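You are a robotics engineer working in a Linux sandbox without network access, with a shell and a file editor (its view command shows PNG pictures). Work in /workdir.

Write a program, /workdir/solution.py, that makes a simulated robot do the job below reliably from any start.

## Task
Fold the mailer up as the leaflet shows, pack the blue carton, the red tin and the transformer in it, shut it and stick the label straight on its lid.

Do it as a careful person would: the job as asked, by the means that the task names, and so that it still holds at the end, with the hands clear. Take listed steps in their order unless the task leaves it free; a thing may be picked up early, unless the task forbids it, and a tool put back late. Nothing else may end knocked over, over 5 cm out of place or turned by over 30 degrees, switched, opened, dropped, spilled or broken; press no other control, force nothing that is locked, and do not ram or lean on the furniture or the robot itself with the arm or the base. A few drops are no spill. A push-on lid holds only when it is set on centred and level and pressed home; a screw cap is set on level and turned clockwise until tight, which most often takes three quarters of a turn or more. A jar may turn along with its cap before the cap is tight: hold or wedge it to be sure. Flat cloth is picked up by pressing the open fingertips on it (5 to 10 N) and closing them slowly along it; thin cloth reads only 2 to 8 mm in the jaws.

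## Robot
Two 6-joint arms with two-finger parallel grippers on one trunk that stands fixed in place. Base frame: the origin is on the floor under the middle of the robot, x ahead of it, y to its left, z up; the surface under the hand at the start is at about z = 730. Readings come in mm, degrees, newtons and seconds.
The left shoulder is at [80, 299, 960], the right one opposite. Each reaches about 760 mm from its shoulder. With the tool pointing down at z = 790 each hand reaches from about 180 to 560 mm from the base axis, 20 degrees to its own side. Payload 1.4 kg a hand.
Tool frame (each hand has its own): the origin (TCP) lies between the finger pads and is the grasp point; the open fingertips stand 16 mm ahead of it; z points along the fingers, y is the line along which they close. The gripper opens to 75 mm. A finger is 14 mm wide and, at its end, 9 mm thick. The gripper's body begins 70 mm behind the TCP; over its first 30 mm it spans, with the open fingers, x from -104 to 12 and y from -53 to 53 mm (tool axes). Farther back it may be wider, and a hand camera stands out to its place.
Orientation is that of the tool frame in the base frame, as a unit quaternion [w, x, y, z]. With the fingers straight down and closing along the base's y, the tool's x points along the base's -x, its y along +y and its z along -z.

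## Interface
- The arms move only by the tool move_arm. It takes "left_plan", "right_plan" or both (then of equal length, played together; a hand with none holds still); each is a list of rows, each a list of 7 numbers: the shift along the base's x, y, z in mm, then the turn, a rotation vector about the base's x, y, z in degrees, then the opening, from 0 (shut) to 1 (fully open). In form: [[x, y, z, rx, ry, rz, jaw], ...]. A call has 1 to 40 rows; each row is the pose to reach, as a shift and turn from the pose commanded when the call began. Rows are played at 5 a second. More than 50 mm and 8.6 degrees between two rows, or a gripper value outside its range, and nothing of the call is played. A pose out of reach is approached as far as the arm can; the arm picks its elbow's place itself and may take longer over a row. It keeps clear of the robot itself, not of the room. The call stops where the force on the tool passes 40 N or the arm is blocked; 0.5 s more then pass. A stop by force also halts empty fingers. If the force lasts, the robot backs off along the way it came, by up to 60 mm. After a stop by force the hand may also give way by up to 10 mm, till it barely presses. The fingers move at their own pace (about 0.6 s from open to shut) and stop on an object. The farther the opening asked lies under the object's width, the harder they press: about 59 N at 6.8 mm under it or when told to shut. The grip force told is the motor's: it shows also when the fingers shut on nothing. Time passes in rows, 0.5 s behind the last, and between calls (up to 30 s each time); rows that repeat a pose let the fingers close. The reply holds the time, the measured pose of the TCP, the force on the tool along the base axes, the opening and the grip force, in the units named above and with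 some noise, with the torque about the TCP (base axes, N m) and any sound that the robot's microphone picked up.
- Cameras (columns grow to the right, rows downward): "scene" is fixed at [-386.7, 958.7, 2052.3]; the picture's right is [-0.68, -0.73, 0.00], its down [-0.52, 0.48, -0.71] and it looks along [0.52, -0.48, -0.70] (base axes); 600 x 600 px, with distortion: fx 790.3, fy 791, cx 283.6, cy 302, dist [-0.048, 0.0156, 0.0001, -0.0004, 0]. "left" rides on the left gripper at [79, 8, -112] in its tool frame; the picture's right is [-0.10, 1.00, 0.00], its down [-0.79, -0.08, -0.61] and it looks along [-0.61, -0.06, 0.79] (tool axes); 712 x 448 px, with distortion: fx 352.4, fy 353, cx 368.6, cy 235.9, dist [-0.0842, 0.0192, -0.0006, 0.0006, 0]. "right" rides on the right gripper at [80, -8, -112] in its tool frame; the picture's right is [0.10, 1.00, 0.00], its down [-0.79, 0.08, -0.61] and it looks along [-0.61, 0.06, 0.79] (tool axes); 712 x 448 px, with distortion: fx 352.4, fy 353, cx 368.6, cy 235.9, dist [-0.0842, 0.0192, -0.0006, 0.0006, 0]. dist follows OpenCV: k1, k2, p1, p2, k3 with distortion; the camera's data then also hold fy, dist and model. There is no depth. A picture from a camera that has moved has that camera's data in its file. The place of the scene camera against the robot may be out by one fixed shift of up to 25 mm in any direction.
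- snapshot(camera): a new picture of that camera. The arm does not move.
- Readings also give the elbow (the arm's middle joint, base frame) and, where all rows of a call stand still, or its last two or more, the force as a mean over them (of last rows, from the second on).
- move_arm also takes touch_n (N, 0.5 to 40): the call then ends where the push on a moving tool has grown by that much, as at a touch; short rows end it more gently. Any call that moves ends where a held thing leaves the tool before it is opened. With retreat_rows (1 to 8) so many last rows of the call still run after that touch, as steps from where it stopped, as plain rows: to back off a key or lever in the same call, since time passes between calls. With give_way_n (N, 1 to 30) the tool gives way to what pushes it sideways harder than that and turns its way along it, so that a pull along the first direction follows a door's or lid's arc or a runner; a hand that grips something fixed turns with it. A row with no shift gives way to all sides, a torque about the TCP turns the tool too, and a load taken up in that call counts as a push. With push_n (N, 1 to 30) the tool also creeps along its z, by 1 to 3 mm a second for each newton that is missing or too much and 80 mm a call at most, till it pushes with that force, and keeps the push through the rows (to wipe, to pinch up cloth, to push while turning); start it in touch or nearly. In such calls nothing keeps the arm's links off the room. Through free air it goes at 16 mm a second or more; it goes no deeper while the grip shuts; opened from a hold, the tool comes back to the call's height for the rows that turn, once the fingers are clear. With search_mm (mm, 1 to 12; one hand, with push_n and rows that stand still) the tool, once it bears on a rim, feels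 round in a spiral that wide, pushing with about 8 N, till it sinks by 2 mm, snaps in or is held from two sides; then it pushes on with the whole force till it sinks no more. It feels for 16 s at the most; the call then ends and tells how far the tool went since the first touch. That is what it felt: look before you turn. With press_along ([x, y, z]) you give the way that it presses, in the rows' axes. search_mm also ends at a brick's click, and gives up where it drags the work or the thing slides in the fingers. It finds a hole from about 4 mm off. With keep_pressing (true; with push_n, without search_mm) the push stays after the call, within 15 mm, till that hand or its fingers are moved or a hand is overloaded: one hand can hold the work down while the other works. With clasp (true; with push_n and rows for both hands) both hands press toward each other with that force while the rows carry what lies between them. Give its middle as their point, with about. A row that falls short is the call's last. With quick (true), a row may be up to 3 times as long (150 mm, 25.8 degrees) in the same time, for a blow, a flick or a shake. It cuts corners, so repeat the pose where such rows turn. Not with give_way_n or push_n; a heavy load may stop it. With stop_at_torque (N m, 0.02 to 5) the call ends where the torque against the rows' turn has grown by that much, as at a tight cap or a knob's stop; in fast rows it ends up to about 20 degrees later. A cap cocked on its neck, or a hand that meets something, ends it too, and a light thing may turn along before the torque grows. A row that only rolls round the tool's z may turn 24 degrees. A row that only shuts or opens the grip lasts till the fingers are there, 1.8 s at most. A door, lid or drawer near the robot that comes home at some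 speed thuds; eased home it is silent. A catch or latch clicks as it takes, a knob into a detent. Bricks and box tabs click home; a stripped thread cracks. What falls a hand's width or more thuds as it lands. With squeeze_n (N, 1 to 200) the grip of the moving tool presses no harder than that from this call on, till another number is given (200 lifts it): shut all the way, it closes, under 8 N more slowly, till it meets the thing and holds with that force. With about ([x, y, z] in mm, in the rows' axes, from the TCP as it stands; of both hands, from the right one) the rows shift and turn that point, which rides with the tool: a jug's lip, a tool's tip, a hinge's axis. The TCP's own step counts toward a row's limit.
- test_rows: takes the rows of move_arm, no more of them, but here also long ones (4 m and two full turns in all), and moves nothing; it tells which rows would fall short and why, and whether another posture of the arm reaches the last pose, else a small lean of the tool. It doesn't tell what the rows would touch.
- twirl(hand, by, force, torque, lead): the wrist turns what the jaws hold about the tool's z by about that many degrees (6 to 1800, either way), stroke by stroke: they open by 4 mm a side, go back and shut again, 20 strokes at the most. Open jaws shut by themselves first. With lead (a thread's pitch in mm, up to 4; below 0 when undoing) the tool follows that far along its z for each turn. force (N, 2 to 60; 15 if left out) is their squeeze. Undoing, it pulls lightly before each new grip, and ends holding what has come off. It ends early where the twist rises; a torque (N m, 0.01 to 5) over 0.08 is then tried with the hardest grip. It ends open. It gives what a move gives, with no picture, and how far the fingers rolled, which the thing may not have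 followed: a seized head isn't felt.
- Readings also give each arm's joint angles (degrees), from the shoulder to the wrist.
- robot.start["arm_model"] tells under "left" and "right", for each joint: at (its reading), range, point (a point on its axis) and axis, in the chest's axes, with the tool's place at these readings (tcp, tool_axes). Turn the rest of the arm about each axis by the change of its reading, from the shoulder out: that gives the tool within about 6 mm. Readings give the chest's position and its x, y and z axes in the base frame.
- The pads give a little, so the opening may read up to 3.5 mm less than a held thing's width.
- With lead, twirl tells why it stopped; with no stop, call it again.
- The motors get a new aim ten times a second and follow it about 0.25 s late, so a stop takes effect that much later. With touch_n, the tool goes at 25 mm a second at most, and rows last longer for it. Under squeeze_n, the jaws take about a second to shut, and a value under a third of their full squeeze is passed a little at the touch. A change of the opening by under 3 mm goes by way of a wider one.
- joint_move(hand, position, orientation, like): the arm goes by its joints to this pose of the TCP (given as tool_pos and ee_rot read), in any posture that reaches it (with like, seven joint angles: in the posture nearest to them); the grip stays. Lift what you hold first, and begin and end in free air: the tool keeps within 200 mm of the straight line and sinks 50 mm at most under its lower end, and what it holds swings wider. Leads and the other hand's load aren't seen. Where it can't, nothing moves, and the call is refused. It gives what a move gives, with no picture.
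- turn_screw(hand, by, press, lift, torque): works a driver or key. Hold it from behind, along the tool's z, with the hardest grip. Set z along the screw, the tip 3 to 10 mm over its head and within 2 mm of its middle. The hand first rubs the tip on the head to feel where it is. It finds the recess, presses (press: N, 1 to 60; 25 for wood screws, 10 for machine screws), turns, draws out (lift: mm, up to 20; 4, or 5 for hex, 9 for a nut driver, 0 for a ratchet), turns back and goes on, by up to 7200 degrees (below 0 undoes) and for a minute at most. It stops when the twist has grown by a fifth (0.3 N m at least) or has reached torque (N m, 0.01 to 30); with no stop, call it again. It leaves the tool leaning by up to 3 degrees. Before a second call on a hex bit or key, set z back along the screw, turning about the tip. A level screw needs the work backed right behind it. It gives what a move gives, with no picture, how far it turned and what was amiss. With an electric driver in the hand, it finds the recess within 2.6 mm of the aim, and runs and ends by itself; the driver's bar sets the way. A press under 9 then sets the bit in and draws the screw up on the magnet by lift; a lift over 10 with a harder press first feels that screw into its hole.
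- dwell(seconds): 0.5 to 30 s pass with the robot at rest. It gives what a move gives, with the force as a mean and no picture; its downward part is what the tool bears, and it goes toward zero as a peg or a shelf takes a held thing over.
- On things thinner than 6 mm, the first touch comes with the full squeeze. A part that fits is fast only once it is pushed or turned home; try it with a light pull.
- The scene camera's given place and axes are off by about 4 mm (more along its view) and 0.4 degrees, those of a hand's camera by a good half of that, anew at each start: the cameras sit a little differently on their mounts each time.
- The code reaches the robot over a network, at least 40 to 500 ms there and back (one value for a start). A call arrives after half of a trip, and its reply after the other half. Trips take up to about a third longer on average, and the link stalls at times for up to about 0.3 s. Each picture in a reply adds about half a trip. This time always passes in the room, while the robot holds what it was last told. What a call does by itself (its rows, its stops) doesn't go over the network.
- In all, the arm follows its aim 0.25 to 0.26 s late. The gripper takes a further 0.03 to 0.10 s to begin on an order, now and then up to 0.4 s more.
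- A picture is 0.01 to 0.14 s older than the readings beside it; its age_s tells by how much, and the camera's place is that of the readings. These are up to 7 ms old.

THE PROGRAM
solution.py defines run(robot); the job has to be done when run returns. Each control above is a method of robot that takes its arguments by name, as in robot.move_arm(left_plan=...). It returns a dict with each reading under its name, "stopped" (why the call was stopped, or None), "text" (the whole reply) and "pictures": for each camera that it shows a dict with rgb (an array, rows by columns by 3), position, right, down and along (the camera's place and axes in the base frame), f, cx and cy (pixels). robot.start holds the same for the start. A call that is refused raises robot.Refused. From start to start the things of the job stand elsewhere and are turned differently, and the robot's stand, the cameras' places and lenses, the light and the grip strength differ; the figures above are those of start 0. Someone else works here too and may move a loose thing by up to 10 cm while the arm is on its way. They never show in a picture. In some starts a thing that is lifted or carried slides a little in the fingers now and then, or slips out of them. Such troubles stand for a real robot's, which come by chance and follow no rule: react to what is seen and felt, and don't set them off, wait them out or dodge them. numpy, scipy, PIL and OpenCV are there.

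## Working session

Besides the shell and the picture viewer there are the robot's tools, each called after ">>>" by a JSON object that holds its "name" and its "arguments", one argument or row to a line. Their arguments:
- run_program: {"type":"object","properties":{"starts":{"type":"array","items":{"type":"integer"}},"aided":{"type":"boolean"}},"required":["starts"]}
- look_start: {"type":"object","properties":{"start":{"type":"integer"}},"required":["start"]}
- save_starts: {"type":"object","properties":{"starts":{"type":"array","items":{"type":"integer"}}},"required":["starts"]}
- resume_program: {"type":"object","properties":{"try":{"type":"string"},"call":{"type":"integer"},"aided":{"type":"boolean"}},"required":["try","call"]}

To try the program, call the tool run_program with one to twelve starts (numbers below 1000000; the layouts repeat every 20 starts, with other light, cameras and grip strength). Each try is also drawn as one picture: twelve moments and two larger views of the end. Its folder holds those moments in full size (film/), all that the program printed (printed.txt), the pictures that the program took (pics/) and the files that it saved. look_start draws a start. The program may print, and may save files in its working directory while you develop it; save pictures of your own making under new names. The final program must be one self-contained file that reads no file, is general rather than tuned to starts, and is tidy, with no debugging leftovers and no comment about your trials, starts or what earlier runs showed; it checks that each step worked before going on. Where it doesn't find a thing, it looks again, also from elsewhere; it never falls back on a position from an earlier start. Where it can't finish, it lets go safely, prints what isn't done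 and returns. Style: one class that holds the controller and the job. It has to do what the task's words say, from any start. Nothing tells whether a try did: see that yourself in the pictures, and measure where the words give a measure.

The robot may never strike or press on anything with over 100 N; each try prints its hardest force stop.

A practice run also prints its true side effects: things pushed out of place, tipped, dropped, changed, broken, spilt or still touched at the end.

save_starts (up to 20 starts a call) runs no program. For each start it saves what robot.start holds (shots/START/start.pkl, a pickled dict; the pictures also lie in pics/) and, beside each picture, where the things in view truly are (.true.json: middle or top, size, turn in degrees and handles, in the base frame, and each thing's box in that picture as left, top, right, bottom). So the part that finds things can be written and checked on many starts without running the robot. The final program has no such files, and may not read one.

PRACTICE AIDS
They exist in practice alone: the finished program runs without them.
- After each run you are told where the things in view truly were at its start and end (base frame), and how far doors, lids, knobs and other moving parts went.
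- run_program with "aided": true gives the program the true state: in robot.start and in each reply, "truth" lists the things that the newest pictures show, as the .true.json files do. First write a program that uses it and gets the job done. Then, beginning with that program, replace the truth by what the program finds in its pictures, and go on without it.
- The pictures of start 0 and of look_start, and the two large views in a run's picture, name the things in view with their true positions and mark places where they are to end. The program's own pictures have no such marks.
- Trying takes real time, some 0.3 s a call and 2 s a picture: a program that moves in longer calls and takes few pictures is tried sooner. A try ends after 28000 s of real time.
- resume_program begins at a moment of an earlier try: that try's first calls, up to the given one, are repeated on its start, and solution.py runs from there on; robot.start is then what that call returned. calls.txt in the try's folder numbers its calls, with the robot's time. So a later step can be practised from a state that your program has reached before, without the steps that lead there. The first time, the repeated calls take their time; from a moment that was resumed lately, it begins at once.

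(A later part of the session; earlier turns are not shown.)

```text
truly, parts that move: mailer right front ear turns from 90 (shut) to 0 (open) degrees: -0 at the start, -9.7 to 165 on the way, 89.5 at the end; mailer left inner wall turns from 90 (shut) to 0 (open) degrees: -0 at the start, -0 to 111.1 on the way, 88.4 at the end; mailer right outer wall turns from 90 (shut) to 0 (open) degrees: 0 at the start, 0 to 90.5 on the way, 89.5 at the end; mailer left wall top turns from 90 (shut) to 0 (open) degrees: -0 at the start, -0 to 93.5 on the way, 90.8 at the end; mailer right wall top turns from 90 (shut) to 0 (open) degrees: -0 at the start, -0 to 90.6 on the way, 87.2 at the end; mailer right inner wall turns from 90 (shut) to 0 (open) degrees: -0 at the start, -0 to 108.6 on the way, 92.1 at the end; mailer left outer wall turns from 90 (shut) to 0 (open) degrees: 0 at the start, 0 to 90.5 on the way, 89.5 at the end; mailer front wall turns from 90 (shut) to 0 (open) degrees: 0 at the start, 0 to 141 on the way, 84.5 at the end

start 37: the program ran to its end; ended at 1183 s after 585 calls; force stops 0; side effects: none; picture: runs/106_start37/film.png
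truly, at the start (base frame, mm): mailer middle [324.0, 165.0, 742.0], turned -90.0 degrees; blue carton middle [514.0, 473.0, 752.0], turned 150.0 degrees; mailer inside top [328.0, 165.0, 744.0], turned -90.0 degrees; red tin middle [600.0, 426.0, 751.0], turned 117.0 degrees; transformer middle [370.0, 425.0, 752.0], turned 119.0 degrees; label middle [492.0, -110.0, 816.0], turned -90.0 degrees; mailer left inner wall middle [324.0, 352.0, 742.0], turned to -0.0 degrees (shut 90.0, open 0.0); mailer right front ear middle [237.0, 49.0, 742.0], turned to -0.0 degrees (shut 90.0, open 0.0); mailer left wall top middle [324.0, 320.0, 742.0], turned to -0.0 degrees (shut 90.0, open 0.0); mailer right outer wall middle [324.0, 42.0, 742.0], turned to 0.0 degrees (shut 90.0, open 0.0); mailer right wall top middle [324.0, 10.0, 742.0], turned to -0.0 degrees (shut 90.0, open 0.0); mailer left front ear middle [237.0, 281.0, 742.0], turned to -0.0 degrees (shut 90.0, open 0.0); mailer right inner wall middle [324.0, -22.0, 742.0], turned to -0.0 degrees (shut 90.0, open 0.0); mailer left outer wall middle [324.0, 287.0, 742.0], turned to 0.0 degrees (shut 90.0, open 0.0); mailer front wall middle [236.0, 165.0, 742.0], turned to 0.0 degrees (shut 90.0, open 0.0); mailer right back ear middle [411.0, 49.0, 742.0], turned to 0.0 degrees (shut 90.0, open 0.0)
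truly, at the end (base frame, mm): mailer middle [364.0, 162.0, 742.0], turned -87.0 degrees; transformer middle [341.0, 130.0, 755.0], turned 94.0 degrees; label middle [492.0, -110.0, 816.0], turned -90.0 degrees; mailer right lid wing middle [366.0, 80.0, 816.0], turned to 89.1 degrees (shut 90.0, open 0.0); mailer left lid wing middle [357.0, 244.0, 816.0], turned to 89.4 degrees (shut 90.0, open 0.0); mailer right wall top middle [369.0, 72.0, 800.0], turned to 91.3 degrees (shut 90.0, open 0.0); mailer left wall top middle [359.0, 252.0, 800.0], turned to 92.7 degrees (shut 90.0, open 0.0); mailer right outer wall middle [369.0, 69.0, 772.0], turned to 89.5 degrees (shut 90.0, open 0.0); mailer left outer wall middle [359.0, 255.0, 772.0], turned to 89.5 degrees (shut 90.0, open 0.0); mailer right front ear middle [337.0, 70.0, 770.0], turned to 89.5 degrees (shut 90.0, open 0.0); mailer right inner wall middle [369.0, 76.0, 772.0], turned to 88.0 degrees (shut 90.0, open 0.0); mailer left front ear middle [327.0, 250.0, 770.0], turned to 89.5 degrees (shut 90.0, open 0.0); mailer left inner wall middle [359.0, 248.0, 772.0], turned to 86.6 degrees (shut 90.0, open 0.0); label feeder middle [530.0, -110.0, 778.0], turned -90.0 degrees; mailer tuck flap middle [303.0, 158.0, 859.0], turned to 49.9 degrees (shut 90.0, open 0.0); mailer lid middle [374.0, 163.0, 833.0], turned to 54.2 degrees (shut 90.0, open 0.0)
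truly, parts that move: mailer left inner wall turns from 90 (shut) to 0 (open) degrees: -0 at the start, -0.1 to 99.8 on the way, 86.6 at the end; mailer right front ear turns from 90 (shut) to 0 (open) degrees: -0 at the start, -15.1 to 163.9 on the way, 89.5 at the end; mailer left wall top turns from 90 (shut) to 0 (open) degrees: -0 at the start, -0 to 97.1 on the way, 92.7 at the end; mailer right outer wall turns from 90 (shut) to 0 (open) degrees: 0 at the start, 0 to 90.5 on the way, 89.5 at the end; mailer right wall top turns from 90 (shut) to 0 (open) degrees: -0 at the start, -0 to 98.2 on the way, 91.3 at the end; mailer left front ear turns from 90 (shut) to 0 (open) degrees: -0 at the start, -15.1 to 169 on the way, 89.5 at the end; mailer right inner wall turns from 90 (shut) to 0 (open) degrees: -0 at the start, -0 to 105.4 on the way, 88 at the end; mailer left outer wall turns from 90 (shut) to 0 (open) degrees: 0 at the start, -0.6 to 90.5 on the way, 89.5 at the end

start 21: the program ran to its end; ended at 1131 s after 571 calls; force stops 0; side effects: none; picture: runs/106_start21/film.png
truly, at the start (base frame, mm): mailer middle [322.0, 124.0, 742.0], turned -91.0 degrees; blue carton middle [523.0, 427.0, 752.0], turned 141.0 degrees; mailer inside top [326.0, 124.0, 744.0], turned -91.0 degrees; red tin middle [412.0, 457.0, 751.0], turned -7.0 degrees; transformer middle [421.0, 387.0, 752.0], turned 139.0 degrees; label middle [486.0, -153.0, 816.0], turned -91.0 degrees; mailer right front ear middle [234.0, 9.0, 742.0], turned to -0.0 degrees (shut 90.0, open 0.0); mailer right outer wall middle [320.0, 1.0, 742.0], turned to 0.0 degrees (shut 90.0, open 0.0); mailer left inner wall middle [324.0, 310.0, 742.0], turned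 to -0.0 degrees (shut 90.0, open 0.0); mailer right wall top middle [320.0, -31.0, 742.0], turned to -0.0 degrees (shut 90.0, open 0.0); mailer front wall middle [234.0, 125.0, 742.0], turned to 0.0 degrees (shut 90.0, open 0.0); mailer left wall top middle [324.0, 279.0, 742.0], turned to -0.0 degrees (shut 90.0, open 0.0); mailer right inner wall middle [319.0, -63.0, 742.0], turned to -0.0 degrees (shut 90.0, open 0.0); mailer right back ear middle [407.0, 7.0, 742.0], turned to 0.0 degrees (shut 90.0, open 0.0); mailer left outer wall middle [323.0, 246.0, 742.0], turned to 0.0 degrees (shut 90.0, open 0.0); packing board middle [392.0, 123.0, 735.0], turned -91.0 degrees
truly, at the end (base frame, mm): mailer middle [364.0, 123.0, 742.0], turned -88.0 degrees; transformer middle [339.0, 94.0, 755.0], turned -176.0 degrees; label middle [486.0, -153.0, 816.0], turned -91.0 degrees; mailer right lid wing middle [364.0, 41.0, 816.0], turned to 89.7 degrees (shut 90.0, open 0.0); mailer left lid wing middle [358.0, 205.0, 816.0], turned to 88.8 degrees (shut 90.0, open 0.0); mailer right wall top middle [367.0, 33.0, 800.0], turned to 90.6 degrees (shut 90.0, open 0.0); mailer left wall top middle [361.0, 213.0, 800.0], turned to 91.6 degrees (shut 90.0, open 0.0); mailer right outer wall middle [367.0, 30.0, 772.0], turned to 89.5 degrees (shut 90.0, open 0.0); mailer left outer wall middle [361.0, 217.0, 772.0], turned to 89.5 degrees (shut 90.0, open 0.0); mailer right front ear middle [334.0, 32.0, 770.0], turned to 89.5 degrees (shut 90.0, open 0.0); mailer left front ear middle [329.0, 212.0, 770.0], turned to 89.5 degrees (shut 90.0, open 0.0); mailer right inner wall middle [366.0, 37.0, 772.0], turned to 88.7 degrees (shut 90.0, open 0.0); mailer left inner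 wall middle [361.0, 210.0, 772.0], turned to 87.7 degrees (shut 90.0, open 0.0); label feeder middle [524.0, -154.0, 778.0], turned -91.0 degrees; mailer tuck flap middle [302.0, 121.0, 858.0], turned to 50.4 degrees (shut 90.0, open 0.0); mailer lid middle [374.0, 124.0, 833.0], turned to 54.1 degrees (shut 90.0, open 0.0)
truly, parts that move: mailer right front ear turns from 90 (shut) to 0 (open) degrees: -0 at the start, -17.2 to 162.7 on the way, 89.5 at the end; mailer right outer wall turns from 90 (shut) to 0 (open) degrees: 0 at the start, 0 to 90.5 on the way, 89.5 at the end; mailer left inner wall turns from 90 (shut) to 0 (open) degrees: -0 at the start, -0 to 110.5 on the way, 87.7 at the end; mailer right wall top turns from 90 (shut) to 0 (open) degrees: -0 at the start, -0 to 98.5 on the way, 90.6 at the end; mailer front wall turns from 90 (shut) to 0 (open) degrees: 0 at the start, 0 to 144.1 on the way, 91.3 at the end; mailer left wall top turns from 90 (shut) to 0 (open) degrees: -0 at the start, -0.1 to 98.6 on the way, 91.6 at the end; mailer right inner wall turns from 90 (shut) to 0 (open) degrees: -0 at the start, -0 to 108.8 on the way, 88.7 at the end; mailer right back ear turns from 90 (shut) to 0 (open) degrees: 0 at the start, -0.4 to 158.3 on the way, 89.5 at the end

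start 24: the program ran to its end; ended at 774 s after 345 calls; force stops 0; side effects: none; picture: runs/106_start24/film.png
truly, at the start (base frame, mm): mailer middle [374.0, 165.0, 742.0], turned -90.0 degrees; blue carton middle [579.0, 379.0, 752.0], turned 161.0 degrees; mailer inside top [378.0, 165.0, 744.0], turned -90.0 degrees; red tin middle [667.0, 456.0, 749.0], turned 16.0 degrees; transformer middle [441.0, 494.0, 752.0], turned 135.0 degrees; label middle [542.0, -110.0, 816.0], turned -90.0 degrees; mailer left front ear middle [287.0, 281.0, 742.0], turned to -0.0 degrees (shut 90.0, open 0.0); mailer left wall top middle [374.0, 320.0, 742.0], turned to -0.0 degrees (shut 90.0, open 0.0); mailer left outer wall middle [374.0, 287.0, 742.0], turned to 0.0 degrees (shut 90.0, open 0.0); mailer left inner wall middle [374.0, 352.0, 742.0], turned to -0.0 degrees (shut 90.0, open 0.0); mailer front wall middle [286.0, 165.0, 742.0], turned to 0.0 degrees (shut 90.0, open 0.0); mailer left back ear middle [461.0, 281.0, 742.0], turned to 0.0 degrees (shut 90.0, open 0.0); packing board middle [444.0, 165.0, 735.0], turned -90.0 degrees; mailer back wall middle [462.0, 165.0, 742.0], turned to -0.0 degrees (shut 90.0, open 0.0); mailer right front ear middle [287.0, 49.0, 742.0], turned to -0.0 degrees (shut 90.0, open 0.0); mailer left lid wing middle [550.0, 268.0, 742.0], turned to 0.0 degrees (shut 90.0, open 0.0)
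truly, at the end (base frame, mm): mailer middle [378.0, 158.0, 742.0], turned -86.0 degrees; blue carton middle [397.0, 192.0, 755.0], turned -176.0 degrees; mailer inside top [382.0, 159.0, 744.0], turned -86.0 degrees; red tin middle [733.0, 449.0, 740.0], turned 4.0 degrees; transformer middle [441.0, 494.0, 752.0], turned 135.0 degrees; label middle [542.0, -110.0, 816.0], turned -90.0 degrees; mailer right lid wing middle [449.0, 60.0, 859.0], turned to -0.1 degrees (shut 90.0, open 0.0); mailer right wall top middle [384.0, 68.0, 801.0], turned to 89.3 degrees (shut 90.0, open 0.0); mailer right outer wall middle [384.0, 65.0, 772.0], turned to 89.5 degrees (shut 90.0, open 0.0); mailer left lid wing middle [436.0, 266.0, 859.0], turned to -1.1 degrees (shut 90.0, open 0.0); mailer tuck flap middle [446.0, 163.0, 940.0], turned to -0.0 degrees (shut 90.0, open 0.0); label feeder middle [580.0, -110.0, 778.0], turned -90.0 degrees; mailer lid middle [442.0, 163.0, 858.0], turned to -0.4 degrees (shut 90.0, open 0.0); mailer front wall middle [317.0, 154.0, 771.0], turned to 86.2 degrees (shut 90.0, open 0.0); mailer left back ear middle [406.0, 251.0, 771.0], turned to 89.5 degrees (shut 90.0, open 0.0); mailer back wall middle [438.0, 163.0, 772.0], turned to 87.7 degrees (shut 90.0, open 0.0)
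truly, parts that move: mailer left front ear turns from 90 (shut) to 0 (open) degrees: -0 at the start, -17.6 to 164.7 on the way, 89.5 at the end; mailer left wall top turns from 90 (shut) to 0 (open) degrees: -0 at the start, -0 to 98.1 on the way, 92.9 at the end; mailer left outer wall turns from 90 (shut) to 0 (open) degrees: 0 at the start, -1.4 to 90.5 on the way, 89.5 at the end; mailer left inner wall turns from 90 (shut) to 0 (open) degrees: -0 at the start, -0 to 108.2 on the way, 86.4 at the end; mailer front wall turns from 90 (shut) to 0 (open) degrees: 0 at the start, 0 to 144.3 on the way, 86.2 at the end; mailer left back ear turns from 90 (shut) to 0 (open) degrees: 0 at the start, -1.9 to 160.7 on the way, 89.5 at the end; mailer back wall turns from 90 (shut) to 0 (open) degrees: -0 at the start, -0 to 134.3 on the way, 87.7 at the end; mailer right front ear turns from 90 (shut) to 0 (open) degrees: -0 at the start, -17.6 to 156.8 on the way, 89.5 at the end

start 25: the program ran to its end; ended at 955 s after 491 calls; force stops 0; side effects: none; picture: runs/106_start25/film.png
truly, at the start (base frame, mm): mailer middle [324.0, 165.0, 742.0], turned -90.0 degrees; blue carton middle [616.0, 507.0, 751.0], turned 129.0 degrees; mailer inside top [328.0, 165.0, 744.0], turned -90.0 degrees; red tin middle [530.0, 402.0, 751.0], turned -77.0 degrees; transformer middle [606.0, 383.0, 752.0], turned -91.0 degrees; label middle [492.0, -110.0, 816.0], turned -90.0 degrees; mailer right front ear middle [237.0, 49.0, 742.0], turned to -0.0 degrees (shut 90.0, open 0.0); mailer left front ear middle [237.0, 281.0, 742.0], turned to -0.0 degrees (shut 90.0, open 0.0); mailer right outer wall middle [324.0, 42.0, 742.0], turned to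 0.0 degrees (shut 90.0, open 0.0); mailer right wall top middle [324.0, 10.0, 742.0], turned to -0.0 degrees (shut 90.0, open 0.0); mailer right inner wall middle [324.0, -22.0, 742.0], turned to -0.0 degrees (shut 90.0, open 0.0); mailer left wall top middle [324.0, 320.0, 742.0], turned to -0.0 degrees (shut 90.0, open 0.0); mailer left outer wall middle [324.0, 287.0, 742.0], turned to 0.0 degrees (shut 90.0, open 0.0); mailer left inner wall middle [324.0, 352.0, 742.0], turned to -0.0 degrees (shut 90.0, open 0.0); mailer right back ear middle [411.0, 49.0, 742.0], turned to 0.0 degrees (shut 90.0, open 0.0); mailer front wall middle [236.0, 165.0, 742.0], turned to 0.0 degrees (shut 90.0, open 0.0)
truly, at the end (base frame, mm): mailer middle [366.0, 161.0, 742.0], turned -87.0 degrees; label middle [367.0, 142.0, 800.0], turned -87.0 degrees; mailer left wall top middle [362.0, 251.0, 800.0], turned to 92.9 degrees (shut 90.0, open 0.0); mailer left outer wall middle [362.0, 254.0, 772.0], turned to 89.5 degrees (shut 90.0, open 0.0); mailer left lid wing middle [362.0, 243.0, 777.0], turned to 88.9 degrees (shut 90.0, open 0.0); mailer lid middle [367.0, 161.0, 798.0], turned to 91.0 degrees (shut 90.0, open 0.0); mailer front wall middle [306.0, 158.0, 771.0], turned to 86.0 degrees (shut 90.0, open 0.0); mailer tuck flap middle [310.0, 158.0, 770.0], turned to 88.5 degrees (shut 90.0, open 0.0); mailer back wall middle [425.0, 164.0, 772.0], turned to 91.3 degrees (shut 90.0, open 0.0); packing board middle [394.0, 165.0, 735.0], turned -90.0 degrees; mailer right wall top middle [371.0, 71.0, 801.0], turned to 88.2 degrees (shut 90.0, open 0.0); mailer right lid wing middle [370.0, 78.0, 777.0], turned to 88.9 degrees (shut 90.0, open 0.0); mailer right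 front ear middle [336.0, 69.0, 772.0], turned to 89.5 degrees (shut 90.0, open 0.0); mailer right inner wall middle [371.0, 74.0, 772.0], turned to 91.0 degrees (shut 90.0, open 0.0); mailer right outer wall middle [371.0, 67.0, 772.0], turned to 89.5 degrees (shut 90.0, open 0.0); label feeder middle [530.0, -110.0, 778.0], turned -90.0 degrees
truly, parts that move: mailer right front ear turns from 90 (shut) to 0 (open) degrees: -0 at the start, -12.3 to 159.8 on the way, 89.5 at the end; mailer left front ear turns from 90 (shut) to 0 (open) degrees: -0 at the start, -12.3 to 165.4 on the way, 89.5 at the end; mailer right outer wall turns from 90 (shut) to 0 (open) degrees: 0 at the start, 0 to 90.5 on the way, 89.5 at the end; mailer right wall top turns from 90 (shut) to 0 (open) degrees: -0 at the start, -0 to 98.7 on the way, 88.2 at the end; mailer right inner wall turns from 90 (shut) to 0 (open) degrees: -0 at the start, -0 to 111.9 on the way, 91 at the end; mailer left wall top turns from 90 (shut) to 0 (open) degrees: -0 at the start, -0 to 98.2 on the way, 92.9 at the end; mailer left outer wall turns from 90 (shut) to 0 (open) degrees: 0 at the start, -0.8 to 90.5 on the way, 89.5 at the end; mailer left inner wall turns from 90 (shut) to 0 (open) degrees: -0 at the start, -0 to 110.9 on the way, 86.3 at the end

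start 27: the program ran to its end; ended at 498 s after 256 calls; force stops 2, the hardest at 52 N; side effects: spares box left inner is still touched; picture: runs/106_start27/film.png
truly, at the start (base frame, mm): mailer middle [325.0, 71.0, 742.0], turned -90.0 degrees; blue carton middle [372.0, 384.0, 752.0], turned 138.0 degrees; mailer inside top [329.0, 71.0, 744.0], turned -90.0 degrees; red tin middle [474.0, 295.0, 751.0], turned -3.0 degrees; transformer middle [623.0, 374.0, 748.0], turned 20.0 degrees; label middle [494.0, -203.0, 816.0], turned -90.0 degrees; mailer right front ear middle [239.0, -45.0, 742.0], turned to -0.0 degrees (shut 90.0, open 0.0); mailer right outer wall middle [325.0, -51.0, 742.0], turned to 0.0 degrees (shut 90.0, open 0.0); mailer right wall top middle [325.0, -84.0, 742.0], turned to -0.0 degrees (shut 90.0, open 0.0); mailer right inner wall middle [325.0, -115.0, 742.0], turned to -0.0 degrees (shut 90.0, open 0.0); mailer front wall middle [237.0, 71.0, 742.0], turned to 0.0 degrees (shut 90.0, open 0.0); mailer right back ear middle [412.0, -45.0, 742.0], turned to 0.0 degrees (shut 90.0, open 0.0); packing board middle [395.0, 71.0, 735.0], turned -90.0 degrees; mailer back wall middle [413.0, 71.0, 742.0], turned to -0.0 degrees (shut 90.0, open 0.0); mailer left inner wall middle [325.0, 258.0, 742.0], turned to -0.0 degrees (shut 90.0, open 0.0); mailer left wall top middle [325.0, 226.0, 742.0], turned to -0.0 degrees (shut 90.0, open 0.0)
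truly, at the end (base frame, mm): mailer middle [359.0, 76.0, 742.0], turned -90.0 degrees; blue carton middle [372.0, 384.0, 752.0], turned 138.0 degrees; mailer inside top [363.0, 76.0, 744.0], turned -90.0 degrees; red tin middle [474.0, 295.0, 751.0], turned -3.0 degrees; transformer middle [625.0, 374.0, 748.0], turned 17.0 degrees; label middle [494.0, -204.0, 816.0], turned -90.0 degrees; mailer left inner wall middle [358.0, 138.0, 787.0], turned to 20.8 degrees (shut 90.0, open 0.0); mailer left wall top middle [358.0, 167.0, 800.0], turned to 96.8 degrees (shut 90.0, open 0.0); mailer left outer wall middle [358.0, 170.0, 772.0], turned to 88.8 degrees (shut 90.0, open 0.0); mailer left front ear middle [325.0, 164.0, 771.0], turned to 93.6 degrees (shut 90.0, open 0.0); mailer front wall middle [299.0, 76.0, 771.0], turned to 89.3 degrees (shut 90.0, open 0.0); mailer left lid wing middle [424.0, 180.0, 859.0], turned to -1.2 degrees (shut 90.0, open 0.0); mailer lid middle [424.0, 76.0, 858.0], turned to -0.6 degrees (shut 90.0, open 0.0); mailer back wall middle [419.0, 76.0, 772.0], turned to 87.3 degrees (shut 90.0, open 0.0); mailer right wall top middle [359.0, -14.0, 800.0], turned to 90.7 degrees (shut 90.0, open 0.0); mailer right lid wing middle [425.0, -27.0, 859.0], turned to 0.0 degrees (shut 90.0, open 0.0)
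truly, parts that move: mailer right front ear turns from 90 (shut) to 0 (open) degrees: -0 at the start, -13.6 to 164.9 on the way, 89.5 at the end; mailer right outer wall turns from 90 (shut) to 0 (open) degrees: 0 at the start, 0 to 90.5 on the way, 89.5 at the end; mailer right wall top turns from 90 (shut) to 0 (open) degrees: -0 at the start, -0 to 98.2 on the way, 90.7 at the end; mailer right inner wall turns from 90 (shut) to 0 (open) degrees: -0 at the start, -0 to 100 on the way, 88.6 at the end; mailer front wall turns from 90 (shut) to 0 (open) degrees: 0 at the start, 0 to 142.8 on the way, 89.3 at the end; mailer right back ear turns from 90 (shut) to 0 (open) degrees: 0 at the start, -0.5 to 156.5 on the way, 89.5 at the end; mailer back wall turns from 90 (shut) to 0 (open) degrees: -0 at the start, -0 to 134.5 on the way, 87.3 at the end; mailer left inner wall turns from 90 (shut) to 0 (open) degrees: -0 at the start, -0 to 21.7 on the way, 20.8 at the end

start 29: the program ran to its end; ended at 1125 s after 602 calls; force stops 0; side effects: none; picture: runs/106_start29/film.png
truly, at the start (base frame, mm): mailer middle [324.0, 65.0, 742.0], turned -90.0 degrees; blue carton middle [545.0, 303.0, 752.0], turned 91.0 degrees; mailer inside top [328.0, 65.0, 744.0], turned -90.0 degrees; red tin middle [370.0, 329.0, 751.0], turned -144.0 degrees; transformer middle [545.0, 369.0, 752.0], turned 177.0 degrees; label middle [492.0, -210.0, 816.0], turned -90.0 degrees; mailer right front ear middle [237.0, -51.0, 742.0], turned to -0.0 degrees (shut 90.0, open 0.0); mailer right outer wall middle [324.0, -58.0, 742.0], turned to 0.0 degrees (shut 90.0, open 0.0); mailer front wall middle [236.0, 65.0, 742.0], turned to 0.0 degrees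 (shut 90.0, open 0.0); mailer right wall top middle [324.0, -90.0, 742.0], turned to -0.0 degrees (shut 90.0, open 0.0); mailer right inner wall middle [324.0, -122.0, 742.0], turned to -0.0 degrees (shut 90.0, open 0.0); mailer right back ear middle [411.0, -51.0, 742.0], turned to 0.0 degrees (shut 90.0, open 0.0); packing board middle [394.0, 65.0, 735.0], turned -90.0 degrees; mailer left inner wall middle [324.0, 252.0, 742.0], turned to -0.0 degrees (shut 90.0, open 0.0); mailer back wall middle [412.0, 65.0, 742.0], turned to -0.0 degrees (shut 90.0, open 0.0); mailer left wall top middle [324.0, 220.0, 742.0], turned to -0.0 degrees (shut 90.0, open 0.0)
truly, at the end (base frame, mm): mailer middle [354.0, 63.0, 742.0], turned -86.0 degrees; transformer middle [331.0, 33.0, 755.0], turned -176.0 degrees; label middle [492.0, -210.0, 816.0], turned -90.0 degrees; mailer right lid wing middle [356.0, -19.0, 816.0], turned to 90.3 degrees (shut 90.0, open 0.0); mailer left lid wing middle [346.0, 145.0, 816.0], turned to 89.6 degrees (shut 90.0, open 0.0); mailer right wall top middle [360.0, -27.0, 801.0], turned to 87.1 degrees (shut 90.0, open 0.0); mailer left wall top middle [349.0, 153.0, 800.0], turned to 90.9 degrees (shut 90.0, open 0.0); mailer right outer wall middle [360.0, -30.0, 772.0], turned to 89.5 degrees (shut 90.0, open 0.0); mailer left outer wall middle [348.0, 156.0, 772.0], turned to 89.5 degrees (shut 90.0, open 0.0); mailer right front ear middle [328.0, -29.0, 770.0], turned to 89.5 degrees (shut 90.0, open 0.0); mailer right inner wall middle [359.0, -23.0, 772.0], turned to 92.2 degrees (shut 90.0, open 0.0); mailer left front ear middle [316.0, 151.0, 770.0], turned to 89.5 degrees (shut 90.0, open 0.0); mailer left inner wall middle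 [349.0, 149.0, 772.0], turned to 88.4 degrees (shut 90.0, open 0.0); mailer tuck flap middle [293.0, 59.0, 858.0], turned to 51.3 degrees (shut 90.0, open 0.0); label feeder middle [530.0, -210.0, 778.0], turned -90.0 degrees; mailer lid middle [364.0, 64.0, 833.0], turned to 54.1 degrees (shut 90.0, open 0.0)
truly, parts that move: mailer right front ear turns from 90 (shut) to 0 (open) degrees: -0 at the start, -6.7 to 162.8 on the way, 89.5 at the end; mailer right outer wall turns from 90 (shut) to 0 (open) degrees: 0 at the start, 0 to 90.5 on the way, 89.5 at the end; mailer front wall turns from 90 (shut) to 0 (open) degrees: 0 at the start, 0 to 139.5 on the way, 91.3 at the end; mailer right wall top turns from 90 (shut) to 0 (open) degrees: -0 at the start, -0 to 89.9 on the way, 87.1 at the end; mailer right inner wall turns from 90 (shut) to 0 (open) degrees: -0 at the start, -0 to 107.8 on the way, 92.2 at the end; mailer right back ear turns from 90 (shut) to 0 (open) degrees: 0 at the start, -0.4 to 160 on the way, 89.5 at the end; mailer left inner wall turns from 90 (shut) to 0 (open) degrees: -0 at the start, -0 to 110.1 on the way, 88.4 at the end; mailer back wall turns from 90 (shut) to 0 (open) degrees: -0 at the start, -0 to 134.3 on the way, 91.3 at the end
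```

```bash
cd /workdir; cp -r src dev/src_106; grep 'FAILED\|DONE' runs/106_start*/log.txt | cut -c1-200; for s in 20 23 33 35; do echo "--- $s"; sed -n '/== step 9/,/== step 10/p' runs/106_start$s/log.txt | grep "carry_lid\|press_lid" | head -12 | cut -c1-150; done
```

```text
runs/106_start20/log.txt:FAILED Failed('the lid did not stay shut') shut_lid:1387 < shut_lid:1796 < work:1772 < main:1797 < run:1776
runs/106_start21/log.txt:FAILED Failed('the lid did not stay shut') shut_lid:1387 < shut_lid:1796 < work:1772 < main:1797 < run:1776
runs/106_start23/log.txt:FAILED Failed('the lid did not stay shut') shut_lid:1387 < shut_lid:1796 < work:1772 < main:1797 < run:1776
runs/106_start24/log.txt:FAILED Failed("the red tin lies out of the hand's reach") check:894 < pick:1458 < pack:1525 < pack_goods:1541 < work:1772 < main:1797
runs/106_start25/log.txt:DONE clock 954.5
runs/106_start27/log.txt:FAILED Failed('stopped in row 3 (left hand): the force on the tool passed its limit at 48 N (the readings are from after the stop); the commanded pose is now the measured one'
runs/106_start28/log.txt:FAILED Failed('the lid did not stay shut') shut_lid:1387 < shut_lid:1796 < work:1772 < main:1797 < run:1776
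runs/106_start29/log.txt:FAILED Failed('the lid did not stay shut') shut_lid:1387 < shut_lid:1796 < work:1772 < main:1797 < run:1776
runs/106_start33/log.txt:FAILED Failed('the lid did not stay shut') shut_lid:1387 < shut_lid:1796 < work:1772 < main:1797 < run:1776
runs/106_start35/log.txt:DONE clock 1070.4
runs/106_start37/log.txt:FAILED Failed('the lid did not stay shut') shut_lid:1387 < shut_lid:1796 < work:1772 < main:1797 < run:1776
runs/106_start39/log.txt:FAILED Failed('stopped in row 4 (right hand): the force on the tool passed its limit at 52 N (the readings are from after the stop); the commanded pose is now the measured one
--- 20
#362 carry_lid:9 th-3 B85 f63 | lid d6 c18.7 flap r33 c13.1 | box [0. 0. 0.] t0 over [-3.  0.  2.] F [-5. -4. -0.] w48.1
#364 carry_lid:10 th-3 B85 f63 | lid d1 c15.0 flap r33 c5.6 | box [0. 0. 0.] t0 over [-2. -0. -1.] F [4. 2. 1.] w48.1
#366 carry_lid:10 th-3 B85 f63 | lid d3 c17.6 flap r32 c9.3 | box [0. 0. 0.] t0 over [-1. -0.  2.] F [-4. -2. -0.] w48.1
#368 carry_lid:10 th-3 B85 f63 | lid d0 c16.6 flap r32 c6.8 | box [0. 0. 0.] t0 over [-1.  0.  2.] F [-3. -2. -0.] w48.1
#370 carry_lid:11 th15 B90 f89 | lid d34 c2.4 flap r29 c-1.0 | box [0. 0. 0.] t0 over [-4. -2. -5.] F [4. 4. 2.] w48.1
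#372 carry_lid:14 th30 B90 f88 | lid d35 c-4.4 flap r34 c-0.9 | box [0. 0. 0.] t0 over [-3. -2. -5.] F [3. 3. 2.] w48.2
#374 carry_lid:14 th47 B90 f86 | lid d32 c-4.7 flap r34 c0.8 | box [0. 0. 0.] t0 over [-3. -2. -6.] F [2. 2. 1.] w48.3
#376 carry_lid:15 th65 B91 f88 | lid d28 c-0.7 flap r24 c-0.9 | box [0. 0. 0.] t0 over [-11.  -4. -12.] F [-1.  0.  3.] w38.5
#378 carry_lid:18 th74 B91 f82 | lid d26 c-0.6 flap r24 c-0.7 | box [0. 0. 0.] t0 over [-11.  -4. -13.] F [-2. -1.  5.] w38.5
#380 carry_lid:18 th81 B91 f80 | lid d22 c-1.3 flap r27 c-0.3 | box [1. 0. 0.] t0 over [-11.  -2. -11.] F [-3. -1.  3.] w38.6
#382 carry_lid:19 th84 B91 f62 | lid d28 c-0.8 flap r25 c23.3 | box [1. 0. 0.] t0 over [-3. -4. -7.] F [-0. -1.  0.] w63.4
#384 press_lid:2 th87 B91 f49 | lid d35 c-5.4 flap r25 c12.7 | box [1. 0. 0.] t0 over [ 5. -1.  2.] F [-1. -0.  8.] w63.4
--- 23
#374 carry_lid:9 th-2 B86 f62 | lid d6 c22.7 flap r29 c14.9 | box [0. 0. 0.] t0 over [-1.  0.  2.] F [2. 1. 1.] w47.9
#376 carry_lid:10 th-2 B86 f62 | lid d2 c17.2 flap r30 c5.5 | box [0. 0. 0.] t0 over [-1. -0. -1.] F [5. 1. 1.] w47.9
#378 carry_lid:10 th-2 B86 f62 | lid d1 c18.8 flap r30 c8.6 | box [0. 0. 0.] t0 over [-0.  0.  0.] F [2. 0. 0.] w47.9
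#380 carry_lid:10 th-2 B86 f62 | lid d0 c18.5 flap r30 c8.1 | box [0. 0. 0.] t0 over [-0.  0.  1.] F [ 2.  1. -0.] w47.9
#382 carry_lid:10 th-2 B86 f62 | lid d2 c17.6 flap r30 c5.8 | box [0. 0. 0.] t0 over [-1.  0. -1.] F [ 0.  0. -0.] w47.9
#384 carry_lid:11 th14 B89 f87 | lid d33 c-0.2 flap r33 c-2.9 | box [0. 0. 0.] t0 over [-3. -1. -3.] F [4. 0. 3.] w48.0
#386 carry_lid:14 th26 B89 f85 | lid d33 c-6.9 flap r39 c-3.4 | box [0. 0. 0.] t0 over [-2.  0. -2.] F [3. 1. 4.] w48.2
#388 carry_lid:14 th45 B89 f81 | lid d31 c-7.1 flap r38 c-2.5 | box [0. 0. 0.] t0 over [-5. -0. -5.] F [3. 2. 1.] w48.2
#390 carry_lid:15 th61 B89 f86 | lid d26 c-5.9 flap r31 c-1.3 | box [0. 0. 0.] t0 over [-13.  -2. -11.] F [-1. -0.  2.] w39.0
#392 carry_lid:18 th74 B91 f84 | lid d27 c-1.5 flap r25 c-1.4 | box [0. 0. 0.] t0 over [-12.  -3. -13.] F [-0. -0.  3.] w39.0
#394 carry_lid:18 th81 B91 f78 | lid d22 c-1.6 flap r27 c-0.9 | box [4. 1. 0.] t0 over [-10.  -1. -12.] F [-1. -1.  3.] w38.4
#396 carry_lid:19 th82 B91 f62 | lid d28 c-2.1 flap r28 c22.1 | box [4. 1. 0.] t0 over [-2. -2. -6.] F [0. 1. 0.] w63.7
--- 33
#396 carry_lid:9 th-2 B87 f64 | lid d5 c22.0 flap r29 c15.7 | box [0. 0. 0.] t0 over [-1.  0.  2.] F [2. 1. 1.] w47.9
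#398 carry_lid:10 th-2 B87 f64 | lid d3 c17.3 flap r29 c6.4 | box [0. 0. 0.] t0 over [-1. -0. -2.] F [ 4.  2. -1.] w47.9
#400 carry_lid:10 th-2 B87 f64 | lid d0 c18.8 flap r29 c9.2 | box [0. 0. 0.] t0 over [-1.  0. -1.] F [-1. -0. -1.] w47.9
#402 carry_lid:10 th-2 B87 f64 | lid d1 c18.3 flap r29 c8.6 | box [0. 0. 0.] t0 over [-1.  0. -1.] F [2. 1. 0.] w47.9
#404 carry_lid:11 th15 B90 f90 | lid d35 c-0.0 flap r31 c-2.0 | box [0. 0. 0.] t0 over [-4. -1. -4.] F [4. 1. 2.] w48.2
#406 carry_lid:14 th29 B90 f88 | lid d34 c-3.9 flap r35 c-1.1 | box [0. 0. 0.] t0 over [-3. -0. -3.] F [2. 0. 3.] w48.6
#408 carry_lid:14 th47 B90 f84 | lid d32 c-4.0 flap r33 c0.2 | box [0. 0. 0.] t0 over [-5. -0. -6.] F [2. 2. 2.] w48.5
#410 carry_lid:15 th64 B91 f90 | lid d29 c-0.4 flap r24 c-0.9 | box [0. 0. 0.] t0 over [-12.  -3. -11.] F [-1. -0.  3.] w39.1
#412 carry_lid:18 th74 B91 f84 | lid d25 c-0.5 flap r24 c0.0 | box [2. 1. 0.] t0 over [-11.  -2. -12.] F [-1. -0.  2.] w38.1
#414 carry_lid:18 th82 B91 f81 | lid d23 c-1.0 flap r25 c0.3 | box [2. 1. 0.] t0 over [-11.  -1. -12.] F [-2. -2.  5.] w38.1
#416 carry_lid:19 th84 B91 f64 | lid d28 c0.1 flap r23 c25.0 | box [2. 2. 0.] t0 over [-3. -3. -6.] F [-1. -0. -0.] w63.6
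#418 press_lid:2 th88 B91 f52 | lid d34 c-4.7 flap r24 c15.9 | box [2. 2. 0.] t0 over [ 3. -0.  2.] F [-0.  0. 10.] w63.6
--- 35
#408 carry_lid:9 th-3 B87 f78 | lid d6 c22.1 flap r24 c21.6 | box [0. 0. 0.] t0 over [-2.  0.  2.] F [-4. -1. -0.] w47.7
#410 carry_lid:10 th-3 B87 f78 | lid d2 c17.9 flap r27 c13.6 | box [0. 0. 0.] t0 over [-1.  0. -1.] F [ 4.  1. -0.] w47.7
#412 carry_lid:10 th-3 B87 f78 | lid d1 c18.9 flap r26 c15.8 | box [0. 0. 0.] t0 over [-1.  0. -1.] F [-0. -0. -2.] w47.7
#414 carry_lid:10 th-3 B87 f78 | lid d0 c18.4 flap r26 c14.8 | box [0. 0. 0.] t0 over [-1.  0. -1.] F [ 1.  1. -0.] w47.7
#416 carry_lid:11 th11 B89 f92 | lid d34 c0.3 flap r34 c-3.0 | box [0. 0. 0.] t0 over [ 0. -1. -4.] F [ 4. -0.  1.] w48.0
#418 carry_lid:14 th27 B91 f90 | lid d35 c-1.3 flap r34 c-2.5 | box [0. 0. 0.] t0 over [ 0. -0. -2.] F [2. 2. 2.] w48.0
#420 carry_lid:14 th46 B91 f86 | lid d33 c-1.9 flap r32 c-0.8 | box [0. 0. 0.] t0 over [-3. -1. -4.] F [3. 2. 1.] w48.5
#422 carry_lid:15 th60 B91 f102 | lid d33 c-0.5 flap r28 c0.8 | box [-1.  0.  0.] t0 over [-8. -3. -9.] F [-1. -2.  5.] w41.3
#424 carry_lid:18 th68 B91 f105 | lid d32 c-2.7 flap r30 c0.8 | box [-1.  0.  0.] t0 over [-6. -3. -8.] F [-1.  0.  3.] w38.5
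#426 carry_lid:18 th74 B91 f109 | lid d31 c-3.2 flap r32 c2.3 | box [-1.  0.  0.] t0 over [-4. -2. -5.] F [-1. -2.  6.] w38.5
#428 carry_lid:19 th79 B91 f97 | lid d33 c-2.2 flap r15 c28.5 | box [0. 0. 0.] t0 over [-0. -2. -3.] F [ 0.  0. -0.] w64.5
#430 press_lid:2 th92 B91 f88 | lid d33 c-4.7 flap r2 c29.5 | box [0. 0. 0.] t0 over [-0. -3. -4.] F [-1.  1.  6.] w64.4
```

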